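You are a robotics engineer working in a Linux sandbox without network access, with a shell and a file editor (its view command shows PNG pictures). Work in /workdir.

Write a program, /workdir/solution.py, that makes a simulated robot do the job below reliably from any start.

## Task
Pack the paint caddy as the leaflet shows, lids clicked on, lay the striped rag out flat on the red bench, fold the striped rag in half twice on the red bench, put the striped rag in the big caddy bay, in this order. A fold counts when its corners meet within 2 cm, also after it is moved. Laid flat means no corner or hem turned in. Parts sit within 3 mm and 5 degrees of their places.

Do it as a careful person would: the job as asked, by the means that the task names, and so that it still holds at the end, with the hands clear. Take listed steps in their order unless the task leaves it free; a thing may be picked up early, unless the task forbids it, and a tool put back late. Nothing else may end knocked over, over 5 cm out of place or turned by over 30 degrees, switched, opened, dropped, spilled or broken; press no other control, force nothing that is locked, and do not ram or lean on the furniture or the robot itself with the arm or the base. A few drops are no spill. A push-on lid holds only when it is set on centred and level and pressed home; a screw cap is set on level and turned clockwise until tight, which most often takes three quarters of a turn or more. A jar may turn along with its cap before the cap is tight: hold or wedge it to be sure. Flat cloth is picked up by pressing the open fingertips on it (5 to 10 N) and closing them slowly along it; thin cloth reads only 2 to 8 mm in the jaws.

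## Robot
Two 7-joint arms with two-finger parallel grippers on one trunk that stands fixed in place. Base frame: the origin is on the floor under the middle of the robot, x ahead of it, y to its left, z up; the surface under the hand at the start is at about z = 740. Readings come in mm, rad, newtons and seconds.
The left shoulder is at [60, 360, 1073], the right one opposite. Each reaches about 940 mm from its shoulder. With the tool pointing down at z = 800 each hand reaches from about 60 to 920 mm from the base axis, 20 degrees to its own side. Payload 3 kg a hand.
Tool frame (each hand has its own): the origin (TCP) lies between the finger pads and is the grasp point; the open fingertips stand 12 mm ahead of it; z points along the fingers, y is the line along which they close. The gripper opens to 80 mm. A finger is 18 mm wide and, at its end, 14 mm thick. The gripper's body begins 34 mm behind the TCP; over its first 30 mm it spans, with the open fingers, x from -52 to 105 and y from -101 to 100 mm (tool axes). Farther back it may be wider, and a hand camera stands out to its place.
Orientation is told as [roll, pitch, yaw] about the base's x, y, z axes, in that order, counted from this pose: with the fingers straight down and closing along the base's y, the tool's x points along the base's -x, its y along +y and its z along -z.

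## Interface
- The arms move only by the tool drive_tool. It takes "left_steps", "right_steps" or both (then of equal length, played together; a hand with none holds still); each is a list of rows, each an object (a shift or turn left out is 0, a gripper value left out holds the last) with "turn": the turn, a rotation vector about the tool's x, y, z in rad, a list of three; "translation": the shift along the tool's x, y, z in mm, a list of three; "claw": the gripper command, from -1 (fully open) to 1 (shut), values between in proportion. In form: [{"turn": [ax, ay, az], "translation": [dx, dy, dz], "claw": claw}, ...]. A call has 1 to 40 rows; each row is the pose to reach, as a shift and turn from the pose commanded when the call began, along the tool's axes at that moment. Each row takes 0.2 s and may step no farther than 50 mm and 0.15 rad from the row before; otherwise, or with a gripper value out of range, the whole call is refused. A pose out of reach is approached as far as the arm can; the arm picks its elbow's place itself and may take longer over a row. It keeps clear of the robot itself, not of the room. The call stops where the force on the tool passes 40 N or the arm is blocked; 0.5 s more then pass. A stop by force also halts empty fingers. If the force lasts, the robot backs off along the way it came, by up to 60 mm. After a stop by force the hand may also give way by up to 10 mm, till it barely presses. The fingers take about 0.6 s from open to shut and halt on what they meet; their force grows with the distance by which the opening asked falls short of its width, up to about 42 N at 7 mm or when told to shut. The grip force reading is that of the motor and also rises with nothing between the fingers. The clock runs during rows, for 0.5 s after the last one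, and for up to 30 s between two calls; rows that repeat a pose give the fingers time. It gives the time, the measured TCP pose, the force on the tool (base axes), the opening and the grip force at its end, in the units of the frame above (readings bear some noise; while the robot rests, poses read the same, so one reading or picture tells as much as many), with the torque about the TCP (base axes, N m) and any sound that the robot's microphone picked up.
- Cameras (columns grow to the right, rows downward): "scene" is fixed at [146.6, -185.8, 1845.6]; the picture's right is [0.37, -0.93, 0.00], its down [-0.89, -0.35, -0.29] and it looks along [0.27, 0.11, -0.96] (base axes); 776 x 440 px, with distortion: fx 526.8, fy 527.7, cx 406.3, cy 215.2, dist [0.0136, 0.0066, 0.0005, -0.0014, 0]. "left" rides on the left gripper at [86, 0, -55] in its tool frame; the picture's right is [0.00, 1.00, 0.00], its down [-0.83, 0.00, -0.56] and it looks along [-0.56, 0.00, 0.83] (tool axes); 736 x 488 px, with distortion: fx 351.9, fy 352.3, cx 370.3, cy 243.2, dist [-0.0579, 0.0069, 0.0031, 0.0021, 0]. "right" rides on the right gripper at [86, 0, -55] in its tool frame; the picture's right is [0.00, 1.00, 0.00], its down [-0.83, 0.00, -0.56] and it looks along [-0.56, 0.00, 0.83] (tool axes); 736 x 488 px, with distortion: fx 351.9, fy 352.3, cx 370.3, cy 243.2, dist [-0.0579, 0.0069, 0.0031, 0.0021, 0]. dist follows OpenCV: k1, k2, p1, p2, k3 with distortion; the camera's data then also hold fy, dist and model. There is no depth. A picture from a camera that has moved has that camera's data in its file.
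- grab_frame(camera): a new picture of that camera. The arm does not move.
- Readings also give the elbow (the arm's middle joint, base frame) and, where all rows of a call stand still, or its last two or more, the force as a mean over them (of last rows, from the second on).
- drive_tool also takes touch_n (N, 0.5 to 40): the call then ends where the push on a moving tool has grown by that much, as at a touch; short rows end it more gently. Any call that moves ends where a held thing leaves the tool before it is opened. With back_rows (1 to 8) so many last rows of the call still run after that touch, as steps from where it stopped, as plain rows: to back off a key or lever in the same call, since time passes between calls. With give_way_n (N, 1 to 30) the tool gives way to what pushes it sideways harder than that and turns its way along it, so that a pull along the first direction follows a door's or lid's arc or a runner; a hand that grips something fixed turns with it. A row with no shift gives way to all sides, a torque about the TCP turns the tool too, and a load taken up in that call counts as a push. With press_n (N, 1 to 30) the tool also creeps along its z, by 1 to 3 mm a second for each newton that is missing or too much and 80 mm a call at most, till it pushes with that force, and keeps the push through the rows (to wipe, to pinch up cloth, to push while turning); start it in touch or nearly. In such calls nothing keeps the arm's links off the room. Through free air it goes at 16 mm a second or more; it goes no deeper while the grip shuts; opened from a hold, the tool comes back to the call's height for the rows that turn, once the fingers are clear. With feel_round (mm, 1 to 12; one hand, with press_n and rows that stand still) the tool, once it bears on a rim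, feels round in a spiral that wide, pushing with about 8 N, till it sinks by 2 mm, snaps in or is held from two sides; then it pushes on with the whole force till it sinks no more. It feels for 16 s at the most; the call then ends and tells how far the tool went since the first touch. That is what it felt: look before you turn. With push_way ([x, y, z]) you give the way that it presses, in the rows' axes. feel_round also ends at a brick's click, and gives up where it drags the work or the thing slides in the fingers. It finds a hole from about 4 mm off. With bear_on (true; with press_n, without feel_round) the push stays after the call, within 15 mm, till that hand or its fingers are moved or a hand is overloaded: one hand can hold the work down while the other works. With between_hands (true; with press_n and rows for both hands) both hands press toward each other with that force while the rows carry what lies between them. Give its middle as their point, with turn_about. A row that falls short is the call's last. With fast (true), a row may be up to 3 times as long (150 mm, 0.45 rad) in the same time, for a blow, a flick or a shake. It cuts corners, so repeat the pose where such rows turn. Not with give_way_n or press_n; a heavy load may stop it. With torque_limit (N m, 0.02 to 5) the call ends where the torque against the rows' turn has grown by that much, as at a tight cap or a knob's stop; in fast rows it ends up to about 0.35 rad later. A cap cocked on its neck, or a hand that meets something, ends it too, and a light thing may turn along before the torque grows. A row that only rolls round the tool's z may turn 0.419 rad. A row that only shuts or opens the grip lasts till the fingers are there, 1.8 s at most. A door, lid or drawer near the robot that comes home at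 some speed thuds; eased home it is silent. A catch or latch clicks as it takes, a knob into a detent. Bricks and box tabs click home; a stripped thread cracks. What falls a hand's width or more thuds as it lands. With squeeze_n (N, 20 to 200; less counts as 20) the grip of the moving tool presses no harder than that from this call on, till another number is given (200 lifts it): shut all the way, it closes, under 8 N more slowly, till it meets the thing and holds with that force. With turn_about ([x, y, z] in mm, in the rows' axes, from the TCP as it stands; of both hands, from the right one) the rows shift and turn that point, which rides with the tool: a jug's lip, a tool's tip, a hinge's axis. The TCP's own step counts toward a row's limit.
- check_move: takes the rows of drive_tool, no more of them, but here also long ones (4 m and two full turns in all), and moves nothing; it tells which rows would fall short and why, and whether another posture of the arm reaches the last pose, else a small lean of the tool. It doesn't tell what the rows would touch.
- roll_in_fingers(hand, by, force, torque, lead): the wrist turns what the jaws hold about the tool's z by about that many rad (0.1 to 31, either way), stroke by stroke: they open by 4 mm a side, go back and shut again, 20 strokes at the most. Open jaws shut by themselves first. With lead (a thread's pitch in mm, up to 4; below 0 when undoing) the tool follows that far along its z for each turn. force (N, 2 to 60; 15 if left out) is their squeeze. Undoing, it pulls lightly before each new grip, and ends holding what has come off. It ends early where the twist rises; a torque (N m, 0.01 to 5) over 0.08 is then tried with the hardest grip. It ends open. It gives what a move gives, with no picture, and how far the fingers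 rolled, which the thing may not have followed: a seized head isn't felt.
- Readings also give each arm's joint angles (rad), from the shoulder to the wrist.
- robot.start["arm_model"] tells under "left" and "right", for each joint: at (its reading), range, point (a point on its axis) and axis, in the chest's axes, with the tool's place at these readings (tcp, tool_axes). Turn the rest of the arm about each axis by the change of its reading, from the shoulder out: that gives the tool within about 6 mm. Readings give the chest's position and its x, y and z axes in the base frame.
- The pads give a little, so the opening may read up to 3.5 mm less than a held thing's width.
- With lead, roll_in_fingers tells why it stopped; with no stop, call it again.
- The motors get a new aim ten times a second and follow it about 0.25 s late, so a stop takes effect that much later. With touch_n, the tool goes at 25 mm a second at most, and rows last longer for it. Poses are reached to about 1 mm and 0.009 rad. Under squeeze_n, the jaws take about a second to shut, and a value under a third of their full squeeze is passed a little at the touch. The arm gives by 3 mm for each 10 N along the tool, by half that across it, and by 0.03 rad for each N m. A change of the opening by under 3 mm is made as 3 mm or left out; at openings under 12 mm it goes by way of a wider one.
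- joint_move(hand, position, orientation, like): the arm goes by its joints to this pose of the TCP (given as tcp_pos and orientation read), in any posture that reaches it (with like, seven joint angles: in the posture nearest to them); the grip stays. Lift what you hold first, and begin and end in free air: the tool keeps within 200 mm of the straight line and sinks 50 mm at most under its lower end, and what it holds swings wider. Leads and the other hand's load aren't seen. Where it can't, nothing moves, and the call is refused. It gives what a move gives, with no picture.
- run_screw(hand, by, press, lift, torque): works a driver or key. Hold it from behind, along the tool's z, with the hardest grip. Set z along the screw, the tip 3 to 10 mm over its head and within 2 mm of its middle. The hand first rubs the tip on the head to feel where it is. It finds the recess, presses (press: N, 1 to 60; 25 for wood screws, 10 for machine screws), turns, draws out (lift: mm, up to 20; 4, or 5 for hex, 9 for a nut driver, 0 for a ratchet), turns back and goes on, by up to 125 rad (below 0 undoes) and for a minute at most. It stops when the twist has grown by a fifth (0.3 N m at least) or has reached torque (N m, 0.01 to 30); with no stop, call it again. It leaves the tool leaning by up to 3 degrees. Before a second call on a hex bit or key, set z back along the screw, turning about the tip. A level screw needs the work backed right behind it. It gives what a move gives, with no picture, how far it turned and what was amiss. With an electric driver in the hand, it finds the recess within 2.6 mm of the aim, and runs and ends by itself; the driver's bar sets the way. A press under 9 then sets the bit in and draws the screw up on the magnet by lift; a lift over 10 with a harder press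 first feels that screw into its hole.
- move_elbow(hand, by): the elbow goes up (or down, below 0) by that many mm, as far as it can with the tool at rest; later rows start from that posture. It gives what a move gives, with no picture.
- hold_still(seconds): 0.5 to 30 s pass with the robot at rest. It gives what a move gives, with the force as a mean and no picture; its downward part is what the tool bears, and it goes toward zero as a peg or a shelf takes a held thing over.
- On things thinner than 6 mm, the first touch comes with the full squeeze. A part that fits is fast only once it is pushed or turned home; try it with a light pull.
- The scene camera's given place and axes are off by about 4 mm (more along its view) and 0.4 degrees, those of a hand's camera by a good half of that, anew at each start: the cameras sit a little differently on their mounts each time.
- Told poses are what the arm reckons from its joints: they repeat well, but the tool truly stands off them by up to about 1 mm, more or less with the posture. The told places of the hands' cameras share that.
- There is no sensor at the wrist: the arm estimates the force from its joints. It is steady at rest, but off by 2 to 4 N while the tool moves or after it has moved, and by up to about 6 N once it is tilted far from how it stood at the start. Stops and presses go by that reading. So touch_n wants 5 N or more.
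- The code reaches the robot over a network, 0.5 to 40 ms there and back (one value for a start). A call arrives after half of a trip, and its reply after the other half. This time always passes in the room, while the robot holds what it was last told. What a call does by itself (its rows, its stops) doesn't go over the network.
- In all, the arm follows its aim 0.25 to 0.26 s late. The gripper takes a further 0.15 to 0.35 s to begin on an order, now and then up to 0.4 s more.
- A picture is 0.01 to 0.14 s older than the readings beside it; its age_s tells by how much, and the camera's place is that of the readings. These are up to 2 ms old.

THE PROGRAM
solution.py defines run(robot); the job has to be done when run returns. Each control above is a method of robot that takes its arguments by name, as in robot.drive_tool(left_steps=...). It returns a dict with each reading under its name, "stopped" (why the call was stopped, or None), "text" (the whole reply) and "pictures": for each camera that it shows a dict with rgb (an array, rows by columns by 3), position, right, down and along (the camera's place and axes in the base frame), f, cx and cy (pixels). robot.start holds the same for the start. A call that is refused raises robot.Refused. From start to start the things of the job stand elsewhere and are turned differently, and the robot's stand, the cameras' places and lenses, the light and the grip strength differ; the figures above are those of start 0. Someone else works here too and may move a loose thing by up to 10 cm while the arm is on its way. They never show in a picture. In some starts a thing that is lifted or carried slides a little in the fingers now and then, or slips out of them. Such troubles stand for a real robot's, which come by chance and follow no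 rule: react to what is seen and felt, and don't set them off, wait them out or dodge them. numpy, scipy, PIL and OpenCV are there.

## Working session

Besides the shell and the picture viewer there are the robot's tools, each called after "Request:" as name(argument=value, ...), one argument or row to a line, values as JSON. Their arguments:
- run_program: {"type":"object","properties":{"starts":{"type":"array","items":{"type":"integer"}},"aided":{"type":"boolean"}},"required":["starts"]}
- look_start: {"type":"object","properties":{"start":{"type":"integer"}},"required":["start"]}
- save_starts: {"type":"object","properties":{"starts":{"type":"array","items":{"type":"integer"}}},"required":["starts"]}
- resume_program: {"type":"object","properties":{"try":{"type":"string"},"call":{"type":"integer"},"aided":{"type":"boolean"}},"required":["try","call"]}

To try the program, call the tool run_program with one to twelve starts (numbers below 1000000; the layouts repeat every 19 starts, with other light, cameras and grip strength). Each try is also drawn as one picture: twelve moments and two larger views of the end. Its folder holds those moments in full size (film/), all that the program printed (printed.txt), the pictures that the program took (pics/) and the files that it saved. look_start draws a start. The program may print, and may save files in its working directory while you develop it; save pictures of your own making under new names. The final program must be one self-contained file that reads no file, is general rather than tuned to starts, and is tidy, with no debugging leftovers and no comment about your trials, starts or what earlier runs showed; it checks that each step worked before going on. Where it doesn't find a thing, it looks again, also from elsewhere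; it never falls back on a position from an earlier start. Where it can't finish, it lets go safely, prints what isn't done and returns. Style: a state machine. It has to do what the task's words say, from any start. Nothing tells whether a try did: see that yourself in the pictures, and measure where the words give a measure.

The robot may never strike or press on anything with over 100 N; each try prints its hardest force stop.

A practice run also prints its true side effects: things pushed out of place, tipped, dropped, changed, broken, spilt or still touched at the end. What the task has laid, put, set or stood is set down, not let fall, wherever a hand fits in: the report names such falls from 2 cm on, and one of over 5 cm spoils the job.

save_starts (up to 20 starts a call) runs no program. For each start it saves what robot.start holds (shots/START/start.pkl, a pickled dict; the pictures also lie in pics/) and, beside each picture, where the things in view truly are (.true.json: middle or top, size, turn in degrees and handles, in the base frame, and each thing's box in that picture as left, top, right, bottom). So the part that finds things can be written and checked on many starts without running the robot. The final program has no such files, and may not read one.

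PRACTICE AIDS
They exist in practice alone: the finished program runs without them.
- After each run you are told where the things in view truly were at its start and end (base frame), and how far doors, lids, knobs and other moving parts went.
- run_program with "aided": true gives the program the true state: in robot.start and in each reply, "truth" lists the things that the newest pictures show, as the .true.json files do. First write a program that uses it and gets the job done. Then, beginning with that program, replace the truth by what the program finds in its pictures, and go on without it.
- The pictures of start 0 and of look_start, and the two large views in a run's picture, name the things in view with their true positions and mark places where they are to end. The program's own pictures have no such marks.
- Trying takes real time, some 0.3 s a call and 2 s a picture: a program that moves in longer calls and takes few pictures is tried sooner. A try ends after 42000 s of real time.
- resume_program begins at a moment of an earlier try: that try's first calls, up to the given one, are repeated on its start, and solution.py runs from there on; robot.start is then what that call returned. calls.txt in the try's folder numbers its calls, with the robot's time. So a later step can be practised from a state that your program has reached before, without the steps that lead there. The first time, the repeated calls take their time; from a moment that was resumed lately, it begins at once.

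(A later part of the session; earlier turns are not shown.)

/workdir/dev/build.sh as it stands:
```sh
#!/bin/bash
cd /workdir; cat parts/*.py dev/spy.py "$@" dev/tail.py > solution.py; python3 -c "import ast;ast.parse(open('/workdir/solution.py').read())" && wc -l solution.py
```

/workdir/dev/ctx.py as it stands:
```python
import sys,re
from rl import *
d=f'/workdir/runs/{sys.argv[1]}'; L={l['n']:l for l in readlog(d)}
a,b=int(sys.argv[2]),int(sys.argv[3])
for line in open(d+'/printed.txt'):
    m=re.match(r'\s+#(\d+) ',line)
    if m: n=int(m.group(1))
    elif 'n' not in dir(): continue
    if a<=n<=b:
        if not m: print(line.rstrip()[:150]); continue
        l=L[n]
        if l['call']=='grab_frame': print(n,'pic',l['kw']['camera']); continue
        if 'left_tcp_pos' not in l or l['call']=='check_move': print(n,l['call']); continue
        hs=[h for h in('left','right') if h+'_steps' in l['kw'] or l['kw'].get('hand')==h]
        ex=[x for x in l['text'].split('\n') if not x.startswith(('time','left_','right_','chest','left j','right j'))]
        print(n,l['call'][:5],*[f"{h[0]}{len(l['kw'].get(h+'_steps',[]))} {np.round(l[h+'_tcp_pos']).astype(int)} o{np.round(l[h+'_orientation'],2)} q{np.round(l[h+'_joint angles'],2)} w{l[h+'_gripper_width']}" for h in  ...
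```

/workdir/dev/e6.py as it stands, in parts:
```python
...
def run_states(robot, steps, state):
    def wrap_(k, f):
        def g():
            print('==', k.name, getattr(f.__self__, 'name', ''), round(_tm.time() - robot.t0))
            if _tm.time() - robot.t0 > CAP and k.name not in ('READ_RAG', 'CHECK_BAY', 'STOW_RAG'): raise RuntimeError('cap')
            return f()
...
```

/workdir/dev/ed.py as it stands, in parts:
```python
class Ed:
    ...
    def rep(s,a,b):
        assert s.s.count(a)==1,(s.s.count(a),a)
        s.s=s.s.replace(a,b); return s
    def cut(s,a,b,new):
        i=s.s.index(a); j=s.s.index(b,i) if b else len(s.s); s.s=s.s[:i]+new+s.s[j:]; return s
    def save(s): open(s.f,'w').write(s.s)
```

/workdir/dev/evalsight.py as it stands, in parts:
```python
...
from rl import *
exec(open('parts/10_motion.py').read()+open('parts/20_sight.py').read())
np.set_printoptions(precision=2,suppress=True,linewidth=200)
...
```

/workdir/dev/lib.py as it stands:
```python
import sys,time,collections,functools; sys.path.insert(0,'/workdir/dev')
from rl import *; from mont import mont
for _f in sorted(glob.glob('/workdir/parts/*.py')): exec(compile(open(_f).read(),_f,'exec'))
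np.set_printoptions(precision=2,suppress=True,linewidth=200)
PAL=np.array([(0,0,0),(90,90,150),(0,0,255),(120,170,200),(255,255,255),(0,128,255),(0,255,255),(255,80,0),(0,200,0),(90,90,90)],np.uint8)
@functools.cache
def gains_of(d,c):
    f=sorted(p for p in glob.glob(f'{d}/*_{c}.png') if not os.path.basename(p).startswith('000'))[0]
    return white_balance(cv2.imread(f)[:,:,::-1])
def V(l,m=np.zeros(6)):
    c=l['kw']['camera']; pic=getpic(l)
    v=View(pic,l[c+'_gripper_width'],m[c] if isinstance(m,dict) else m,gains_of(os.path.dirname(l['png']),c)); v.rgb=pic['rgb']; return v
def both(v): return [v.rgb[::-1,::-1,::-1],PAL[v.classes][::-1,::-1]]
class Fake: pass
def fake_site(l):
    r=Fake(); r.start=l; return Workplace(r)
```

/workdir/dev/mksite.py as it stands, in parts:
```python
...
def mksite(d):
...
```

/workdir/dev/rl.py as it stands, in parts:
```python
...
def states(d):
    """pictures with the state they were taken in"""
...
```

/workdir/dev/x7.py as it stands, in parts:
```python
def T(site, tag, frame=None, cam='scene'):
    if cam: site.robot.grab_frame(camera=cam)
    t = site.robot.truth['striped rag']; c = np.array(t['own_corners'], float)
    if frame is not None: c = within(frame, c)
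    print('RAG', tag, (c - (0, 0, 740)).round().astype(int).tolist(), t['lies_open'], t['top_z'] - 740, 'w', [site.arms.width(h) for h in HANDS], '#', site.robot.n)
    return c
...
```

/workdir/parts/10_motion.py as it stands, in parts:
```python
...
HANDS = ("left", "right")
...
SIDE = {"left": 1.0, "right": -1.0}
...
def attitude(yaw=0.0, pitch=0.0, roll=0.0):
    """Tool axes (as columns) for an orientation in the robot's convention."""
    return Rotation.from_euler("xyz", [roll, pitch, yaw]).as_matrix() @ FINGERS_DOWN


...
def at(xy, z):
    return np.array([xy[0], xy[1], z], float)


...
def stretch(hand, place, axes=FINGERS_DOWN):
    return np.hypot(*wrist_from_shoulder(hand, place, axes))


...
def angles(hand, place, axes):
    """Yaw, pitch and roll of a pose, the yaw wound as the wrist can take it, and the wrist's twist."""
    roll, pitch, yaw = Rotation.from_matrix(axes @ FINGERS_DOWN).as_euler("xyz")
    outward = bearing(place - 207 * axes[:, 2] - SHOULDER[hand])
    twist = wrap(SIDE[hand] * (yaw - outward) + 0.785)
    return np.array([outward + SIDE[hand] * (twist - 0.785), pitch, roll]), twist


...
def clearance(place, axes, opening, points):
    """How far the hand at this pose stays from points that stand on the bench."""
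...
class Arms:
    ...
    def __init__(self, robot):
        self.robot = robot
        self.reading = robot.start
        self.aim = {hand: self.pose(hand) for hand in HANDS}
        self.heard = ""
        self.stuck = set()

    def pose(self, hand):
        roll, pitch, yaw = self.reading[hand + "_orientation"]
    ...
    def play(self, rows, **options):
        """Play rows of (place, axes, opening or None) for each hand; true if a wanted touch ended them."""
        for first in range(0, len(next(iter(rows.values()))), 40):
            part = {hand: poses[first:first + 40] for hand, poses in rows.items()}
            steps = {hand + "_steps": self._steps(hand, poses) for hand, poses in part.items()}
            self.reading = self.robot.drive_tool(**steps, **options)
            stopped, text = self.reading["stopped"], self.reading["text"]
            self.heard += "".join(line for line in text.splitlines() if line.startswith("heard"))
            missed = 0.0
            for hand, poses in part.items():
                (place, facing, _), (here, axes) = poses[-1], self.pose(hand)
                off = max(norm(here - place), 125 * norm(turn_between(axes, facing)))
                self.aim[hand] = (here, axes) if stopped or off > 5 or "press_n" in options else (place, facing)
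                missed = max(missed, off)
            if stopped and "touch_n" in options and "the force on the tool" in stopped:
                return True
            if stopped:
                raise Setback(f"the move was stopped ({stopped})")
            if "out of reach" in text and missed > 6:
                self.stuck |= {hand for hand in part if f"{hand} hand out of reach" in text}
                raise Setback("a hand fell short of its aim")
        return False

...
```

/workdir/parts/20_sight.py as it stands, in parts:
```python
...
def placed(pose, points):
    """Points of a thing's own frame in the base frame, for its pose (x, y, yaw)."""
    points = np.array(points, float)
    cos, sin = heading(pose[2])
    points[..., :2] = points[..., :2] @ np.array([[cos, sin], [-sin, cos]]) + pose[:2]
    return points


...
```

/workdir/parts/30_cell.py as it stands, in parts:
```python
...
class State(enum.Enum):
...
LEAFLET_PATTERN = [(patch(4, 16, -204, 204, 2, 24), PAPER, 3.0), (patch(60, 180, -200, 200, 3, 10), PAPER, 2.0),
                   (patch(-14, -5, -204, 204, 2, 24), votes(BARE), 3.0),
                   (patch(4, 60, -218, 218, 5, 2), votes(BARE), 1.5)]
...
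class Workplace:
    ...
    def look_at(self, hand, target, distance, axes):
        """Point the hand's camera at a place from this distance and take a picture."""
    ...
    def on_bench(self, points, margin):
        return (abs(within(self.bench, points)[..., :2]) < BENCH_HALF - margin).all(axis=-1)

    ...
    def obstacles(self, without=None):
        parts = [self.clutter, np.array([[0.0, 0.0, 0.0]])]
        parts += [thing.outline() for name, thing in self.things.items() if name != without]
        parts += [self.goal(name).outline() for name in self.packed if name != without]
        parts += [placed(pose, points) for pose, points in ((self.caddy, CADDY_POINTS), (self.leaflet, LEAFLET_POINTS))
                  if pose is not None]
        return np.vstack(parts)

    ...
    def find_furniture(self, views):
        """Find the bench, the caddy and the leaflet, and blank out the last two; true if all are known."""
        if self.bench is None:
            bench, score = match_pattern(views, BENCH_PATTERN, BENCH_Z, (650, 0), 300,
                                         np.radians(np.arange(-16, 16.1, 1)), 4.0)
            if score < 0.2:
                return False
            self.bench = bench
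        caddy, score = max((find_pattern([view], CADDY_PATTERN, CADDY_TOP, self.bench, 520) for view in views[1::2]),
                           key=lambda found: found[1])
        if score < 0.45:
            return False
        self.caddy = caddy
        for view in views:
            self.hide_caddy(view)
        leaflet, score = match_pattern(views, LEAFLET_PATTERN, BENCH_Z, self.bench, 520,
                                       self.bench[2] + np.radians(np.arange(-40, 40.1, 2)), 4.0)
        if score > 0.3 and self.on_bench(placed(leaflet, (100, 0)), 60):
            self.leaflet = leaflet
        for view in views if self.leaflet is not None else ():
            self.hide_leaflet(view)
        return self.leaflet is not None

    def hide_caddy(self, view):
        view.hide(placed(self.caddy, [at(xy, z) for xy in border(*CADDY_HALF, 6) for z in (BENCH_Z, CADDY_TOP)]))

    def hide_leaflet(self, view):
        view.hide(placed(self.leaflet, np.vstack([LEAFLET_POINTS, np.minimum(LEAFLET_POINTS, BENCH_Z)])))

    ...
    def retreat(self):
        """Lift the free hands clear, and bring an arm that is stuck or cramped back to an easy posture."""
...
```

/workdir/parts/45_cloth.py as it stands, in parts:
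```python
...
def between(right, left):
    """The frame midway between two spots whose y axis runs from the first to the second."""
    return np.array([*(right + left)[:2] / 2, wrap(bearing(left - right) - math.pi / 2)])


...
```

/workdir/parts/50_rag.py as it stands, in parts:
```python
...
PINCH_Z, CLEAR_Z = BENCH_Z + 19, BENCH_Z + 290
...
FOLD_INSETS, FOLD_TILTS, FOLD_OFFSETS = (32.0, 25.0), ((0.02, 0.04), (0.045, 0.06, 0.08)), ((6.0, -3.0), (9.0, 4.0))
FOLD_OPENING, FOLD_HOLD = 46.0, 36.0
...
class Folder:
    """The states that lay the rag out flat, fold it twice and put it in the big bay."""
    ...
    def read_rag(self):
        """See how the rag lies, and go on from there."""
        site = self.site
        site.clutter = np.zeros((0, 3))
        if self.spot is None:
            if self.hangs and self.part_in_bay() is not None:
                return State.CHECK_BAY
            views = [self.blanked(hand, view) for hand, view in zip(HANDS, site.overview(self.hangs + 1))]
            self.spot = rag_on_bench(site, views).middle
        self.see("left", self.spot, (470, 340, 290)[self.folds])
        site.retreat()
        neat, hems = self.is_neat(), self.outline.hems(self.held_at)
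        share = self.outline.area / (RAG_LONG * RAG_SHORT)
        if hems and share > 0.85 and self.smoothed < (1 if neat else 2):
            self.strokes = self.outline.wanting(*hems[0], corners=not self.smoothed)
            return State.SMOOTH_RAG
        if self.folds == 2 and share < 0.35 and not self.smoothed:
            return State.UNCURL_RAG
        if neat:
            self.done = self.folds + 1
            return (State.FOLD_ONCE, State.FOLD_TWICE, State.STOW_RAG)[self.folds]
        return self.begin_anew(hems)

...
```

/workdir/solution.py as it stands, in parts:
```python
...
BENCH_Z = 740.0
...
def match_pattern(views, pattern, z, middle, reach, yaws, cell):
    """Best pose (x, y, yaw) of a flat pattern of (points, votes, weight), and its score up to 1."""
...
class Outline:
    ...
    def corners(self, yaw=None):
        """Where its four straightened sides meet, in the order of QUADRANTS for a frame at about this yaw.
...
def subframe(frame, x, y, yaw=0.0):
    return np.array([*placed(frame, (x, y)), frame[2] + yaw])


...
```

```bash
cd /workdir/dev; cat mksite.py; grep -n "RAG stroked\|^TRUE" ../data/034_start122/printed.txt | cut -c1-200; ls ../runs/034_start122 ../runs/034_start122/film | head -30
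```

```text
from lib import *
def mksite(d):
    f=d+'/site.pkl'
    S=states(d)
    site=fake_site(S[0][1]); site.packed=set(PARTS)
    if not os.path.exists(f):
        R=[l for s,l in S if s==S[0][0]]
        site.find_furniture([V(l) for l in R[:-6]])
        cal=lambda ls,c:max((calibrate([V(l) for l in ls],c,dp) for dp in (-8,0,8)),key=lambda r:r[2])
        fit={h:cal([l for l in R[-6:] if l['kw']['camera']==h],site.caddy) for h in HANDS}
        t=tr(next(l for s,l in S if s.startswith('READ_RAG')),'paint caddy'); c=np.array([*t.get('centre',t.get('top'))[:2],fit['right'][1][2]])
        pickle.dump(dict(bench=site.bench,leaflet=site.leaflet,caddy=c,mounts={h:fit[h][0] for h in HANDS}),open(f,'wb'))
    site.__dict__.update(pickle.load(open(f,'rb')))
    return site,S
def outline_of(site,l):
    site.arms.reading=l; c=l['kw']['camera']; v=V(l,site.mounts)
    return rag_on_bench(site,[Folder(site).blanked(c,v)]),v
def code(d):
    s,_=mksite(d); a=lambda v:f'np.array({np.round(v,5).tolist()})'
    return f"""
def dev_site(robot):
    robot.start = robot.hold_still(seconds=0.5); site = Workplace(robot); site.packed = set(PARTS)
    site.bench, site.caddy, site.leaflet = {a(s.bench)}, {a(s.caddy)}, {a(s.leaflet)}
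    site.mounts = dict(right={a(s.mounts['right'])}, left={a(s.mounts['left'])})
    site.gains = dict(right={a(gains_of(d+'/pics','right'))}, left={a(gains_of(d+'/pics','left'))})
    return site
"""
if __name__=='__main__':
    if len(sys.argv)==2: open('/workdir/dev/site.py.txt','w').write(code(sys.argv[1]))
    else:
        for d in sys.argv[1:]: mksite(d)
586:TRUE 0 [[407, 107, 742], [684, 98, 741], [747, 509, 744], [469, 519, 741]] xy 527 3d 527 0.98 749.0
619:RAG stroked [[3, -159, 6], [-1, 123, 16], [2, 145, 3], [17, -130, 1]] 0.51 16.0 w [0.0, 0.0] # 515
630:TRUE 1 [[427, 306, 746], [709, 288, 756], [731, 283, 743], [455, 290, 741]] xy 305 3d 305 0.51 756.0
953:TRUE 0 [[687, 46, 744], [423, 100, 756], [474, 521, 756], [739, 461, 748]] xy 521 3d 521 0.98 756.0
983:TRUE 0 [[689, 45, 742], [409, 98, 756], [468, 523, 749], [741, 462, 747]] xy 527 3d 527 0.99 756.0
1011:TRUE 0 [[696, 49, 746], [424, 94, 756], [480, 522, 749], [738, 464, 752]] xy 520 3d 520 0.97 756.0
1317:TRUE 0 [[705, 64, 742], [442, 97, 755], [472, 529, 754], [750, 490, 750]] xy 520 3d 520 0.97 756.0
1343:TRUE 0 [[705, 64, 742], [430, 96, 755], [467, 529, 748], [752, 490, 747]] xy 522 3d 522 0.97 755.0
../runs/034_start122:
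calls.txt
film
film.png
log.pkl
pics
printed.txt
solution.py

../runs/034_start122/film:
00_0s.png
01_63s.png
02_117s.png
03_223s.png
04_357s.png
05_565s.png
06_827s.png
07_1029s.png
08_1270s.png
09_1652s.png
10_2033s.png
11_2501s.png
```

View /workdir/runs/034_start122/film.png

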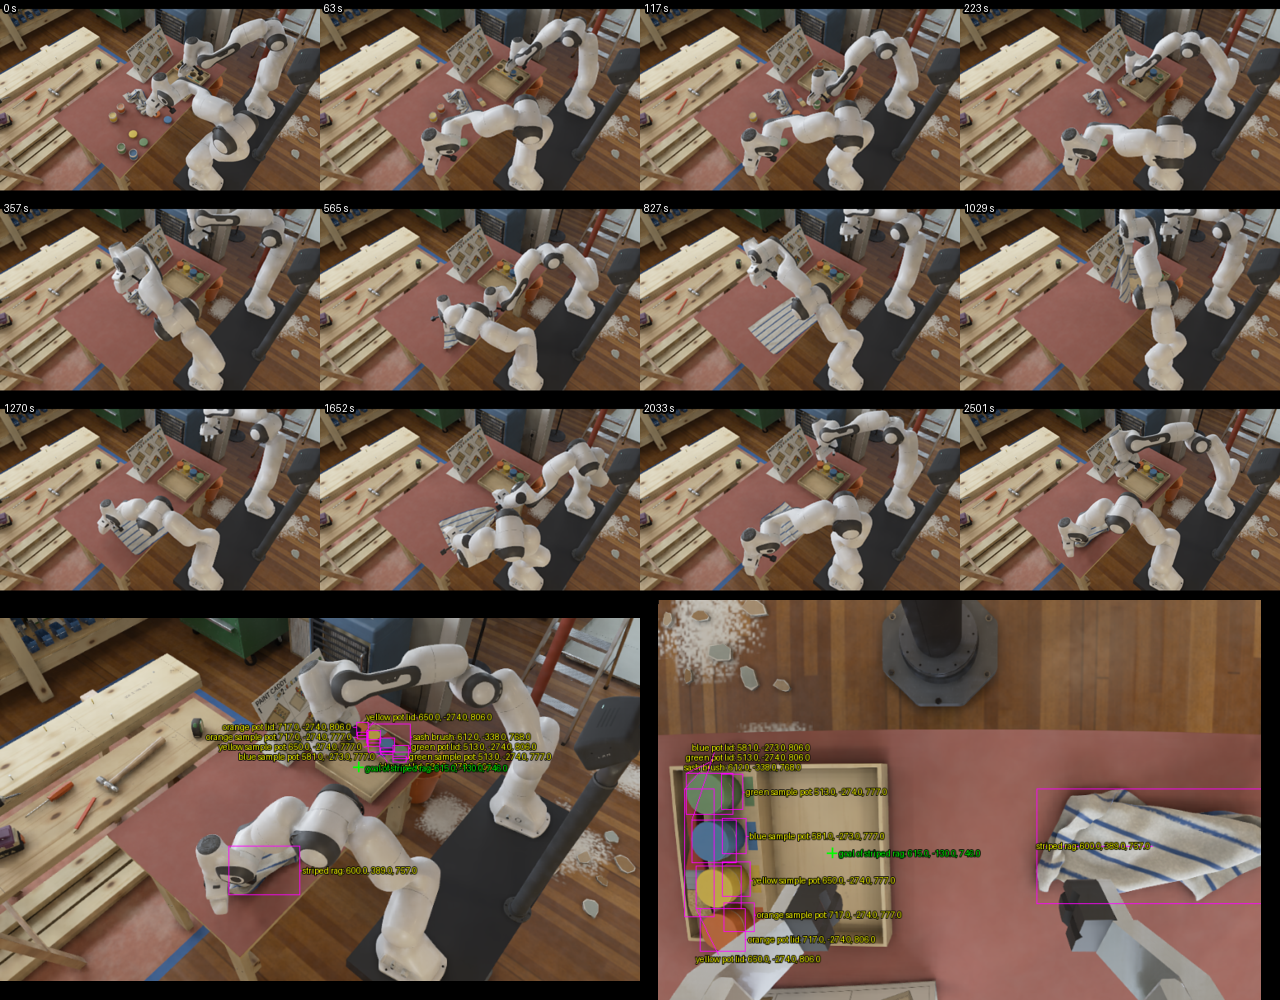

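```bash
cd /workdir/dev; cat > t_feas.py <<'EOF'
from mksite import *
site,S=mksite('/workdir/data/034_start122')
print(site.bench,site.caddy,site.leaflet)
f=Folder(site); obs=site.obstacles()
def why(frame,length,folds):
    out=[]
    for hand in HANDS:
        spot = placed(frame, (FOLD_OPENING / 2 - FOLD_HOLD, SIDE[hand] * (length / 2 - FOLD_INSETS[folds])))
        out.append((hand,spot.round(),[(l,round(stretch(hand,at(spot,PINCH_Z),attitude(frame[2]-SIDE[hand]*math.pi/2,-l))),round(clearance(at(spot,PINCH_Z),attitude(frame[2]-SIDE[hand]*math.pi/2,-l),46,obs)),round(angles(hand,at(spot,PINCH_Z),attitude(frame[2]-SIDE[hand]*math.pi/2,-l))[1],1)) for l in (-.1,0,.1,.2,.3,.4)]))
    for o in out: print(o)
why(between(np.array([700,75.]),np.array([728,285.])),212,1)
why(between(np.array([424,94.]),np.array([696,49.])),285,0)
EOF
python3 t_feas.py; python3 ctx.py 034_start122 1 2 >/dev/null; grep -n "Setback in FOLD_ONCE" -B4 ../data/034_start122/printed.txt | cut -c1-420; grep -n "Setback in FOLD_ONCE\|Setback in SPAN" -B3 ../data/034_start120/printed.txt | cut -c1-460
```

```text
[766.  72.   0.] [ 615.   -199.      0.01] [ 862.  -188.     0.1]
('left', array([712., 262.]), [(-0.1, 582, 118, np.float64(-0.7)), (0, 581, 127, np.float64(-0.8)), (0.1, 581, 132, np.float64(-0.8)), (0.2, 582, 137, np.float64(-0.8)), (0.3, 584, 145, np.float64(-0.9)), (0.4, 587, 155, np.float64(-0.9))])
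('right', array([690., 101.]), [(-0.1, 715, 59, np.float64(-0.0)), (0, 701, 34, np.float64(-0.0)), (0.1, 689, 20, np.float64(-0.0)), (0.2, 677, 18, np.float64(-0.1)), (0.3, 667, 13, np.float64(-0.1)), (0.4, 658, 8, np.float64(-0.1))])
('left', array([671.,  66.]), [(-0.1, 582, 21, np.float64(-2.1)), (0, 600, 34, np.float64(-2.1)), (0.1, 618, 23, np.float64(-2.1)), (0.2, 638, 14, np.float64(-2.1)), (0.3, 659, 6, np.float64(-2.1)), (0.4, 680, 0, np.float64(-2.1))])
('right', array([453., 102.]), [(-0.1, 540, 26, np.float64(1.8)), (0, 530, 34, np.float64(1.8)), (0.1, 521, 43, np.float64(1.8)), (0.2, 513, 52, np.float64(1.9)), (0.3, 507, 62, np.float64(1.9)), (0.4, 501, 71, np.float64(1.9))])
1358-  #1139 pic right
1359-RAG refound [1.0, 15.0, -1.6]
1360-RAG mid [[151, 144, 105], [166, -127, 111], [2, -148, 8], [0, 140, 6]] 0.57 121.0 w [2.8, 2.4] # 1139
1361-  #1140 t=2019.2 r=7.9 L11 [688.3, 327.2, 792.3] o[0.243, -0.196, 2.927] F[0.7, 0.5, -0.7] w2.8 R11 [462.8, 352.9, 805.3] o[-0.022, -0.332, -0.159] F[0.1, 2.3, -1.7] w2.4  ['right hand out of reach, approached as far as the arm can: row 7 (row 7: the arm is stretched; short by 17.0 mm and 0.017 rad)']
1362:Setback in FOLD_ONCE: a hand fell short of its aim
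817-RAG hands [[34.0, 105.0, 35.0], [21.0, -122.0, 34.0]]
818-  #660 t=968.9 r=3.1 L1 [581.0, 188.4, 774.8] o[0.487, -0.173, 2.902] F[-0.2, 3.3, 2.0] w40.0 R1 [356.9, 222.8, 774.0] o[-0.491, -0.246, -0.022] F[0.8, 1.8, 0.8] w40.0  ['stops so far: 1, the hardest at 40 N']
819-  #661 t=972.0 r=4.3 L8 [583.9, 224.0, 834.9] o[0.487, -0.173, 2.902] F[-0.1, 1.2, -2.3] w40.0 R8 [360.7, 257.8, 828.8] o[-0.489, -0.246, -0.023] F[2.4, 2.3, 0.2] w40.0  ['right hand out of reach, approached as far as the arm can: row 8 (row 8: the arm would meet the other arm; short by 5.0 mm and 0.0 rad)', 'stops so far: 1, the hardest at 40 N']
820:Setback in FOLD_ONCE: a hand fell short of its aim
--
1537-  #1220 pic right
1538-== SPAN_RAG  3906
1539-  #1221 t=1926.2 r=4.9 R9 [489.4, 141.5, 1052.0] o[0.0, 0.438, 0.066] F[3.7, 3.5, -1.2] w40.0  ['right hand out of reach, approached as far as the arm can: row 2 (row 2: the arm would meet the other arm; short by 13.0 mm and 0.035 rad)', 'stops so far: 1, the hardest at 40 N']
1540:Setback in SPAN_RAG: a hand fell short of its aim
```

```bash
cd /workdir; sed -n 1,330p parts/40_pack.py
```

```text
# ---------------------------------------------------------------- packing the caddy

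PARTS = [(kind, paint) for kind in SIZES for paint in PAINTS] + [("brush", None)]
GRIP_POINT = {"pot": np.array([0, 0, 16.0]), "lid": np.array([0, 0, 6.5]), "brush": np.array([-22, 0, 7.5])}
GRIP_WIDTH = {"pot": 52.0, "lid": 58.0, "brush": 16.0}
OPEN_WIDTH = {"pot": JAW, "lid": JAW, "brush": 44.0}
LEANS = (0.0, 0.1, -0.1, 0.2, -0.2, 0.3, -0.3, 0.4, -0.4, 0.5)
SPIRAL = [(0, 0), (0, 0), (1.8, 0), (-1.8, 0), (0, 1.8), (0, -1.8), (3.5, 0), (-3.5, 0)]


def title(name):
    return " ".join(word for word in name[::-1] if word)


def tool_for(load, middle, yaw, axis=UP):
    """The tool's pose that brings a held thing's middle to a place, and its axis to a direction."""
    axes = attitude(yaw)
    now = axes @ load.axes[:, 2]
    axes = turned(unit(np.cross(now, axis)) * math.acos(np.clip(now @ axis, -1, 1))) @ axes
    return middle - axes @ load.middle, axes


def on_its_side(kind, paint, middle, yaw):
    return Thing(kind, paint, middle, turned(UP * yaw) @ turned([0, math.pi / 2, 0]))


class Packer:
    """The states that put pots, lids and brush into the caddy, in the leaflet's order."""

    def __init__(self, site):
        self.site, self.arms = site, site.arms
        self.name = self.hand = self.load = None
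        self.surveys = itertools.count()
        self.doubtful = set()
        self.tried = []

    # -- finding things

    def spot(self, views, name, middle, reach):
        """A thing that stands as it should, near this place in some pictures."""
        kind, paint = name
        if kind == "brush":
            z = self.site.ground(middle) if reach < 200 else BENCH_Z
            pose, score = find_pattern(views, BRUSH_PATTERN, z + 14, middle, reach)
            return Thing(kind, paint, at(pose, z + 8), turned(UP * pose[2])) if score > 0.45 else None
        best, top, z = None, 0.5 if kind == "pot" else 0.62, BENCH_Z + 0.7 * SIZES[kind][1]
        for view, xy in [(view, xy) for view in views for xy in paint_spots(view, paint, z, middle, reach)]:
            if not self.site.on_bench(xy, -10) or best and norm(best.middle[:2] - xy) < 25:
                continue
            fits, ground = {}, self.site.ground(xy)
            for shape, (_, height) in SIZES.items():
                guess = view.onto(view.project(at(xy, z)), ground + 0.7 * height)[0]
                guess = Thing(shape, paint, at(guess, ground + height / 2))
                whole = [v for v in views if v is view or (v.classes_at(guess.outline()) != HIDDEN).mean() > 0.9]
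                likeness = Likeness(whole, guess, 66, 2.0)
                thing, score = likeness.fit(guess, shifts(8, *LEVEL), 4)
                fits[shape] = score / len(whole), likeness.quality(thing), thing
            score, quality, thing = fits[kind]
            if score >= max(fit[0] for fit in fits.values()) and quality > top:
                best, top = thing, quality
        return best

    def hide_packed(self, view):
        for name in self.site.packed:
            view.hide(self.site.goal(name).outline())
        for x, _ in HOLES.values():
            view.hide(placed(self.site.caddy, [at(xy, CADDY_TOP) for xy in patch(x - 25, x + 25, -48, -26, 2, 2)]))
        return view

    def overviews(self, count):
        return [view for _ in range(count) for view in self.site.overview(next(self.surveys))]

    def survey(self):
        site = self.site
        views = self.overviews(2)
        if not site.find_furniture(views):
            raise Setback("the bench, the caddy or the leaflet is not to be seen")
        wanted = [name for name in PARTS if name not in site.packed]
        site.things = {name: thing for name in wanted if (thing := self.spot(views, name, site.bench, 700))}
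        self.doubtful |= set(wanted) - set(site.things)
        site.map_bench(views)
        for hand in HANDS[::-1]:
            if hand not in site.mounts:
                site.calibrate_camera(hand)
        return State.CHOOSE

    def choose(self):
        site = self.site
        left = [name for name in PARTS if name not in site.packed]
        if not left:
            return State.CHECK_CADDY
        step = [name for name in left if name[0] == left[0][0]]

        def order(name):
            if name in self.doubtful:
                return -1.0
            if 0.0 not in self.leans_at_goal(name):
                return 0.0
            return norm(site.things[name].middle - SHOULDER["right"])

        self.name = min(step, key=order)
        return State.SEARCH if self.name in self.doubtful else State.PICK

    def likely_spots(self, views):
        """A few places, well apart, where the thing may lie; first those on which the pictures agree best."""
        site, (kind, paint), z = self.site, self.name, BENCH_Z + 22

        def paint_shown(xy):
            seen = np.array([view.classes_at(Grid(xy, 32, 2.0).level(z)) for view in views])
            return (seen == PAINTS[paint]).sum() / ((seen != HIDDEN).sum() + seen[0].size)

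        if kind == "brush":
            poses = [find_pattern([view], BRUSH_PATTERN, z + 6, site.bench, 700) for view in views]
            seeds = [(score, pose[:2]) for pose, score in poses]
        else:
            seeds = [(paint_shown(xy), xy) for view in views for xy in paint_spots(view, paint, z, site.bench, 700)]
        spots = []
        for _, xy in sorted(seeds, key=lambda seed: -seed[0]):
            if site.on_bench(xy, -5) and all(norm(xy - spot) > 45 for spot in spots):
                spots.append(xy)
        return spots[:3]

    def search(self):
        """Find a thing that was dropped or lost from sight, however it lies."""
        site, kind = self.site, self.name[0]
        others = [thing for name, thing in site.things.items() if name != self.name and name not in self.doubtful]

        def blanked(view):
            for other in others:
                view.hide(other.outline())
            return self.hide_packed(view)

        for xy in self.likely_spots([blanked(view) for view in self.overviews(3)]):
            hand = min(HANDS, key=lambda h: abs(stretch(h, at(xy, BENCH_Z)) - 380))
            outward = bearing(xy - SHOULDER[hand][:2])
            views = [blanked(site.look_at(hand, at(xy, BENCH_Z + 28), 290, attitude(outward, pitch, roll)))
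                     for pitch, roll in ((0.75, 0.5), (0.75, -0.5), (0.05, 0.0))]
            thing = self.brush_as_it_lies(views, xy) if kind == "brush" else self.round_as_it_lies(views, xy)
            if thing:
                site.things[self.name] = thing
                self.doubtful.discard(self.name)
                goal = site.goal(self.name)
                if kind == "brush" and self.in_slot(thing):
                    return State.TRIM_BRUSH
                if kind == "pot" and norm(thing.middle - goal.middle) < 4 and thing.tilt < 0.1:
                    return self.packed()
                return State.NUDGE if norm(self.off_the_wall(thing)) > 10 and len(self.tried) < 6 else State.PICK
        raise Setback(f"the {title(self.name)} is not to be seen")

    def round_as_it_lies(self, views, xy):
        kind, paint = self.name
        (radius, height), ground = SIZES[kind], self.site.ground(xy)
        standing = Thing(kind, paint, at(xy, ground + height / 2))
        guesses = [standing] + [on_its_side(kind, paint, at(xy, ground + radius), k * math.pi / 4) for k in range(8)]
        if kind == "pot":
            guesses.append(standing.moved(np.zeros(3), [math.pi, 0, 0]))
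        likeness = Likeness(views, standing, 85, 2.5)
        thing, _ = max((likeness.fit(guess, shifts(12, *np.eye(3)) + turns(0.3, *np.eye(3)), 3) for guess in guesses),
                       key=lambda fit: fit[1])
        likeness = Likeness(views, thing, 56, 1.2)
        thing, _ = likeness.fit(thing, shifts(3, *np.eye(3)) + turns(0.08, *np.eye(3)), 3)
        if likeness.quality(thing) < 0.55:
            return None
        axis = thing.axes[:, 2] * (-1 if kind == "lid" and thing.axes[2, 2] < 0 else 1)
        tilt = math.acos(np.clip(axis[2], -1, 1))
        resting = round(tilt / (math.pi / 2)) * math.pi / 2
        tilt = resting if abs(tilt - resting) < 0.15 else tilt
        return Thing(kind, paint, thing.middle, turned(UP * bearing(axis)) @ turned([0, tilt, 0]))

    @staticmethod
    def brush_as_it_lies(views, xy):
        def score(change):
            trial = thing.moved(change[:3], change[3:])
            return sum(weight * table[view.classes_at(trial.middle + np.column_stack(
                [points, np.full(len(points), 6.0)]) @ trial.axes.T)].mean()
                       for view in views for points, table, weight in BRUSH_PATTERN)

        (pose, _), z = max(((find_pattern(views, BRUSH_PATTERN, z + 6, xy, 60), z)
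                            for z in BENCH_Z + np.arange(8, 90, 12)), key=lambda found: found[0][1])
        thing = Thing("brush", None, at(pose, z), turned(UP * pose[2]))
        change, top = climb(score, np.zeros(6), shifts(6, *np.eye(3)) + turns(0.12, UP, thing.axes[:, 1]), 4)
        whole = len(views) * sum(weight for _, _, weight in BRUSH_PATTERN)
        return thing.moved(change[:3], change[3:]) if top > 0.45 * whole else None

    def in_slot(self, brush):
        goal = self.site.goal(brush.name)
        off = (brush.middle - goal.middle) @ goal.axes
        return abs(off[1]) < 9 and abs(off[2]) < 6 and brush.axes[:, 0] @ goal.axes[:, 0] > 0.985

    def off_the_wall(self, thing):
        """The shift that makes room for the fingers round a thing that has fallen into the big bay."""
        caddy = self.site.caddy
        if self.site.ground(thing.middle) != CADDY_FLOOR or thing.kind == "pot" and thing.tilt < 0.7:
            return np.zeros(3)
        local, free = within(caddy, thing.middle[:2]) - BAY_MIDDLE, BAY_HALF - (70, 82)
        return at(placed(caddy, BAY_MIDDLE + np.clip(local, -free, free)) - thing.middle[:2], 0)

    def nudge(self):
        """Slide a thing under the fingertips away from the walls of the big bay."""
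        site, arms, thing = self.site, self.arms, self.site.things[self.name]
        axes = attitude(site.caddy[2], 0.0, -0.2)
        place = at(thing.middle, thing.outline()[:, 2].max()) - TIP * axes[:, 2]
        self.tried.append(("right", place, axes))
        self.doubtful.add(self.name)
        site.go("right", site.lifted(place + 10 * UP, axes, 0), axes, opening=0)
        if not arms.move("right", at(place, CADDY_FLOOR + 16), touch_n=5):
            raise Setback(f"the {title(self.name)} is not under the fingers")
        arms.move("right", arms.aim["right"][0] + self.off_the_wall(thing), speed=30, press_n=5)
        arms.move("right", arms.aim["right"][0] + 60 * UP)
        return State.SEARCH

    # -- planning grips

    def leans_at_goal(self, name):
        """The leans of the right hand with which it can put a thing in its place."""
        goal = self.site.goal(name)
        place = goal.middle + goal.axes @ GRIP_POINT[name[0]]
        leans = [lean for lean in LEANS if all(
            in_reach("right", place + UP * rise, attitude(self.site.caddy[2], lean)) for rise in (0, 40, 90))]
        return [lean for lean in leans if abs(lean - leans[0]) < 0.11]

    def best_grip(self, hand, thing, leans, spare=0.0):
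        """The clearest pose in which a hand can take a thing, leaning by one of these angles."""
        points = self.site.obstacles(thing.name)
        points = np.vstack([points[np.linalg.norm((points - thing.middle)[:, :2], axis=1) < 260], np.zeros(3)])
        opening, best, top = OPEN_WIDTH[thing.kind], None, -np.inf
        spins = (0.0,) if thing.kind == "brush" else np.arange(32) * math.pi / 16
        for lean in leans:
            for spin in spins:
                axes = thing.axes @ attitude(spin, lean)
                place = thing.middle + thing.axes @ (GRIP_POINT[thing.kind] * (abs(lean) < 1))
                rise = self.site.ground(thing.middle) + 2 - lowest_of_hand(place, axes, opening)
                if thing.middle[2] > self.site.ground(thing.middle) and rise > 0:
                    place = place + UP * rise
                if axes[2, 2] > -0.45 or rise > 9 and thing.middle[2] > self.site.ground(thing.middle):
                    continue
                if not (in_reach(hand, place, axes, spare) and in_reach(hand, place + 90 * UP, axes)):
                    continue
                room = clearance(place, axes, opening, points)
                merit = min(room, 12) - 30 * abs(lean) - 3 * abs(angles(hand, place, axes)[0][0])
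                merit -= 8 * sum(h == hand and norm(p - place) < 25 and norm(turn_between(a, axes)) < 0.4
                                 for h, p, a in self.tried)
                if merit > top and (room > 0 or thing.tilt < 0.7 or abs(lean) > 1):
                    best, top = (place, axes), merit
        return best

    def plan(self, thing):
        """Which hand takes a thing and how, and whether it can go straight to its place from there."""
        failures = sum(hand == "right" and norm(place - thing.middle) < 45 for hand, place, _ in self.tried)
        nearer = sorted(HANDS, key=lambda hand: stretch(hand, thing.middle))
        if thing.tilt < 0.7 and thing.middle[1] < 260 and (failures < 2 or nearer[0] == "right"):
            grip = self.best_grip("right", thing, self.leans_at_goal(thing.name), 15)
            if grip:
                return "right", grip, True
        reverse = Thing(thing.kind, thing.paint, thing.middle - 44 * thing.axes[:, 0], thing.axes @ turned(UP * math.pi))
        ways = [(thing, LEANS), (thing, (-0.55, -0.65)), (thing, (-1.57, -1.3, -1.1, -2.1, -2.5, -2.6))]
        for shape, leans in [(thing, LEANS), (reverse, LEANS)] if thing.kind == "brush" else ways:
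            for hand in nearer:
                grip = self.best_grip(hand, shape, leans)
                if grip and (grip[1][2, 2] < -0.9 or self.arms.allows(hand, self.site.way(hand, *grip))):
                    return hand, grip, False
        raise Setback(f"the {title(thing.name)} is out of reach")

    # -- taking and carrying

    def pick(self):
        site, arms, name = self.site, self.arms, self.name
        kind = name[0]
        for _ in range(5):
            thing = site.things[name]
            hand, (place, axes), direct = self.plan(thing)
            rise = thing.outline()[:, 2].max() + 16 + TIP - place[2] + (45 if kind == "brush" else 0)
            self.tried.append((hand, place, axes))
            site.go(hand, site.lifted(place + UP * rise, axes, OPEN_WIDTH[kind]), axes, opening=OPEN_WIDTH[kind])
            seen = self.see_again(hand, thing)
            if seen is None:
                self.tried.pop()
                self.look_around(hand, thing)
                continue
            site.things[name] = seen
            turn = seen.axes @ thing.axes.T
            place, axes = seen.middle + turn @ (place - thing.middle), turn @ axes
            arms.move(hand, site.lifted(at(place, seen.outline()[:, 2].max() + 4 + TIP), axes, OPEN_WIDTH[kind]), axes)
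            if arms.move(hand, place, touch_n=9) and arms.place(hand)[2] > place[2] + 4:
                raise Setback(f"the fingers met something on their way to the {title(name)}")
            if not self.between_fingers(hand, seen):
                self.look_around(hand, seen)
                continue
            arms.jaws([hand], [GRIP_WIDTH[kind] + 4, max(GRIP_WIDTH[kind] - 10, 0)])
            self.hand, self.load = hand, seen.held(*arms.pose(hand))
            self.load.middle[1] -= (self.load.middle + self.load.axes @ GRIP_POINT[kind])[1]
            self.check_grip()
            self.tried.pop()
            del site.things[name]
            return {"pot": State.SEAT_POT, "lid": State.FIT_LID, "brush": State.LAY_BRUSH}[kind] if direct else State.SET_DOWN
        raise Setback(f"the {title(name)} was not where it had been seen")

    def see_again(self, hand, thing):
        """The thing as a close picture shows it, if it still lies about where it did."""
        view = self.site.look(hand)
        if thing.kind == "brush":
            z, yaw = thing.middle[2], bearing(thing.axes[:, 0])
            pose, score = match_pattern([view], BRUSH_PATTERN, z + 6, thing.middle, 12,
                                        yaw + np.radians(np.arange(-5, 5.1, 0.5)), 1.0)
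            if thing.tilt > 0.06:
                return thing if score > 0.2 else None
            pose, _, agreement = fit_edges(view, pose, BRUSH_EDGES + [0, 0, z, 0, 0])
            seen = Thing("brush", None, at(pose, z), turned(UP * pose[2]))
            return seen if score > 0.45 and agreement > 0.6 and norm(seen.middle - thing.middle) < 11 else None
        likeness = Likeness([view], thing, 62, 1.6)
        seen, _ = likeness.fit(thing, shifts(4, *LEVEL), 2)
        seen, agreement = seen.snapped(view, shifts(1, *LEVEL))
        sure = likeness.quality(seen) > 0.45 and agreement > 0.35
        return seen if sure and norm(seen.middle - thing.middle) < 14 else None

    def between_fingers(self, hand, thing):
        view = self.site.look(hand)
        if thing.kind == "brush":
            handle = thing.middle + np.outer(np.linspace(-70, -10, 12), thing.axes[:, 0]) + 5 * UP
            ferrule = view.classes_at(thing.middle + np.outer([29, 32, 35], thing.axes[:, 0]) + 7 * UP)
            return (view.classes_at(handle) == RED).mean() > 0.4 or (ferrule == WHITE).any() or fit_edges(
                view, np.array([*thing.middle[:2], bearing(thing.axes[:, 0])]),
                BRUSH_EDGES + [0, 0, thing.middle[2], 0, 0])[1][1] > 10
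        seen, agreement = thing.snapped(view, shifts(1, *LEVEL))
        return agreement > 0.3 and norm(seen.middle - thing.middle) < 4.5

    def look_around(self, hand, thing):
        """Rise and look for a thing that is no longer where it was."""
```

```bash
cd /workdir; cat dev/lib.py; cat dev/rl.py
```

```text
import sys,time,collections,functools; sys.path.insert(0,'/workdir/dev')
from rl import *; from mont import mont
for _f in sorted(glob.glob('/workdir/parts/*.py')): exec(compile(open(_f).read(),_f,'exec'))
np.set_printoptions(precision=2,suppress=True,linewidth=200)
PAL=np.array([(0,0,0),(90,90,150),(0,0,255),(120,170,200),(255,255,255),(0,128,255),(0,255,255),(255,80,0),(0,200,0),(90,90,90)],np.uint8)
@functools.cache
def gains_of(d,c):
    f=sorted(p for p in glob.glob(f'{d}/*_{c}.png') if not os.path.basename(p).startswith('000'))[0]
    return white_balance(cv2.imread(f)[:,:,::-1])
def V(l,m=np.zeros(6)):
    c=l['kw']['camera']; pic=getpic(l)
    v=View(pic,l[c+'_gripper_width'],m[c] if isinstance(m,dict) else m,gains_of(os.path.dirname(l['png']),c)); v.rgb=pic['rgb']; return v
def both(v): return [v.rgb[::-1,::-1,::-1],PAL[v.classes][::-1,::-1]]
class Fake: pass
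def fake_site(l):
    r=Fake(); r.start=l; return Workplace(r)
import pickle,glob,os,sys,json,cv2,numpy as np
def readlog(d):
    L=[]
    with open(d+'/log.pkl','rb') as f:
        while True:
            try: L.append(pickle.load(f))
            except EOFError: break
    prev={}; known={}
    for l in L[::-1]: known.update({t['name']:t for t in l.get('truth') or []})
    for l in L:
        l['fresh']=[t['name'] for t in l.get('truth') or []]
        known.update({t['name']:t for t in l.get('truth') or []}); l['truth']=list(known.values())
    for l in L:
        if 'left_tcp_pos' in l: prev={k:v for k,v in l.items() if k.startswith(('left_','right_','time'))}
        else: l.update(prev)
    pics=sorted([p for p in glob.glob(d+'/pics/*.png') if not os.path.basename(p).startswith('000')],key=lambda p:int(os.path.basename(p).split('_')[0]))
    G=[l for l in L if l['call']=='grab_frame']
    for l,p in zip(G,pics[len(pics)-len(G):] if len(pics)>=len(G) else pics): l['png']=p
    return L
def getpic(l):
    c=l['kw']['camera']; d=dict(l['cams'][c]); d['rgb']=np.ascontiguousarray(cv2.imread(l['png'])[:,:,::-1]); return d
def tagged(d):
    tags=[l[4:].strip() for l in open(d+'/printed.txt') if l.startswith('PIC')]
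    return list(zip(tags,[l for l in readlog(d) if l['call']=='grab_frame']))
def tr(l,n):
    return next((t for t in l.get('truth') or [] if t['name']==n),None)
def states(d):
    """pictures with the state they were taken in"""
    import re
    st={}; cur=''
    for line in open(d+'/printed.txt'):
        if line.startswith('=='): cur=line[3:].strip()
        m=re.match(r'\s+#(\d+) ',line)
        if m: st[int(m.group(1))]=cur
    return [(st.get(l['n'],''),l) for l in readlog(d) if l['call']=='grab_frame']
```

```bash
cd /workdir/dev; cat > t_leaf.py <<'EOF'
from lib import *
import re
for d in sys.argv[1:]:
    S=states(d); groups=[]
    for s,l in S:
        if s.startswith('SURVEY'):
            if not groups or groups[-1][0]!=s: groups.append((s,[]))
            groups[-1][1].append(l)
    site=fake_site(S[0][1]); out=[]
    for s,R in groups:
        ok=site.find_furniture([V(l) for l in R[:4]]); out.append(f'{site.leaflet*(1,1,57.3)}')
    print(d[-8:],site.caddy,*out)
EOF
time python3 t_leaf.py ../data/034_start{122,120,78,91,96,130,125}
```

```text
start122 [ 615. -205.    0.] [ 862. -188.    6.] [ 474. -240.    0.]
start120 [ 516.   -203.     -0.01] [ 710. -280.    8.] [ 710. -280.    8.]
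_start78 [ 465. -250.    0.] [ 702. -228.   -8.] [ 702. -228.   -8.] [ 702. -228.   -8.]
_start91 [ 616. -202.    0.] [ 842. -248.    4.] [ 842. -248.    4.] [ 842. -252.    6.]
_start96 [ 463. -303.    0.] [ 706. -296.  -10.] [ 702. -320.  -10.] [ 702. -316.  -10.]
start130 [ 565. -400.    0.] [ 794. -372.   -8.] [ 782. -392.   -4.]
start125 [ 462.   -350.      0.01] [ 714. -284.  -14.]
real	0m20.791s
user	0m16.379s
sys	0m1.455s
```

```bash
cd /workdir; cat > /tmp/p41c.py <<'EOF'
import sys; sys.path.insert(0,'/workdir/dev')
from ed import Ed
e=Ed('parts/30_cell.py')
e.cut('''        leaflet, score = match_pattern(views, LEAFLET_PATTERN''','''    def hide_caddy''','''        if self.leaflet is None:
            leaflet, score = match_pattern(views, LEAFLET_PATTERN, BENCH_Z, self.bench, 520,
                                           self.bench[2] + np.radians(np.arange(-40, 40.1, 2)), 4.0)
            if score < 0.3 or not self.on_bench(placed(leaflet, (100, 0)), 60):
                return False
            self.leaflet = leaflet
        for view in views:
            self.hide_leaflet(view)
        return True

''').save()
e=Ed('parts/10_motion.py')
e.rep('''        self.stuck = set()
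''','''        self.stuck = set()
        self.tolerance = 6.0
''').rep("and missed > 6:","and missed > self.tolerance:").save()
e=Ed('parts/50_rag.py')
e.rep('''        site.clutter = np.zeros((0, 3))
''','''        site.clutter, self.arms.tolerance = np.zeros((0, 3)), 15.0
''').save()
EOF
python3 /tmp/p41c.py
cat > dev/v041.py <<'EOF'

CAP = 5000
_ne3 = Folder.is_neat
def closeups(f, tag, hand, c, z, stands):
    for yaw, pitch, roll, d in stands:
        axes = attitude(yaw, pitch, roll)
        f.site.look_at(hand, at(c, z), d, axes)
        print('CLOSE', tag, f.site.robot.n)
def _neat3(self):
    r = _ne3(self); t = self.site.robot.truth['striped rag']
    c = np.array(t['own_corners'], float); tag = getattr(self, 'tag', None); self.tag = None
    if self.folds == 2:
        r = np.ptp(c, axis=0).max() < 45
        if tag == 'u' and r:
            closeups(self, 'f2', 'left', c[:, :2].mean(axis=0), 745, [(-0.8, 0.9, 0, 170), (-0.8, 0.4, 0, 150), (-0.8, 0.0, 0, 150)])
            self.site.retreat()
    return r
Folder.is_neat = _neat3
_fp = fold_path
HIGH = [0]
def fold_path(half, roll):
    p = _fp(half, roll)
    if half < 180: p[1] = (p[1][0], p[1][1] + HIGH[0], p[1][2])
    return p
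_fo = Folder.fold_over
def _fold(self):
    if self.folds:
        self.cycle = getattr(self, 'cycle', self.site.robot.layout) + 1
        HIGH[0] = 16 * (self.cycle % 2); print('RAG variant high', HIGH[0])
    return _fo(self)
Folder.fold_over = _fold
_un = Folder.uncurl_rag
def _uncurl(self):
    fr = between(self.corners[0], self.corners[3])
    T(self.site, 'curled', fr, None); r = _un(self); T(self.site, 'uncurled', fr, 'left'); self.tag = 'u'
    return r
Folder.uncurl_rag = _uncurl
def bayframe(site): return subframe(site.caddy, 0, 0, -math.pi / 2)
_dab = Folder.dab
def _dab2(self, hand, place):
    if hand == 'right': T(self.site, 'laid', bayframe(self.site), 'right')
    _dab(self, hand, place)
Folder.dab = _dab2
_tc = Folder.take_crease
def _take(self, frame):
    r = _tc(self, frame); T(self.site, f'taken {r}', bayframe(self.site), 'right')
    return r
Folder.take_crease = _take
_st = Folder.stow_rag
def _stow(self):
    site = self.site
    T(site, 'staged', bayframe(site), None)
    r = _st(self)
    if r is State.CHECK_BAY: T(site, 'bay', bayframe(site), 'right')
    return r
Folder.stow_rag = _stow
_cb = Folder.check_bay
def _bay(self):
    r = _cb(self)
    if r is State.DONE:
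        site = self.site
        T(site, 'final', bayframe(site), None)
        c = np.array(site.robot.truth['striped rag']['own_corners'], float)[:, :2].mean(axis=0)
        closeups(self, 'bay', 'right', c, 750, [(0.0, 0.6, 0, 190), (0.0, 0.3, 0.3, 190), (0.0, 0.9, -0.2, 190)])
        if _tm.time() - site.robot.t0 < CAP - 1100:
            print('RAG again'); self.folds = 0
            return _cb(self)
    return r
Folder.check_bay = _bay
EOF
sed -i "s/k.name not in ('READ_RAG', 'CHECK_BAY', 'STOW_RAG')/k.name not in ('READ_RAG', 'CHECK_BAY', 'STOW_RAG', 'UNCURL_RAG', 'TURN_RAG', 'FOLD_TWICE', 'CENTRE_RAG')/" dev/e6.py
dev/build.sh dev/e6.py dev/x7.py dev/v041.py; cd dev; SP=1 K="((1,-1),)" python3 t_dry.py 3 2>&1 | cut -c1-260; python3 -m pyflakes ../solution.py 2>&1 | head; python3 t_leaf.py ../data/034_start122
```

```text
2708 solution.py
1 3 [670. -75.] 18 241 [[155,555,-6,1,0,0]] 
python3.13: No module named pyflakes
start122 [ 615. -205.    0.] [ 862. -188.    6.] [ 862. -188.    6.]
```

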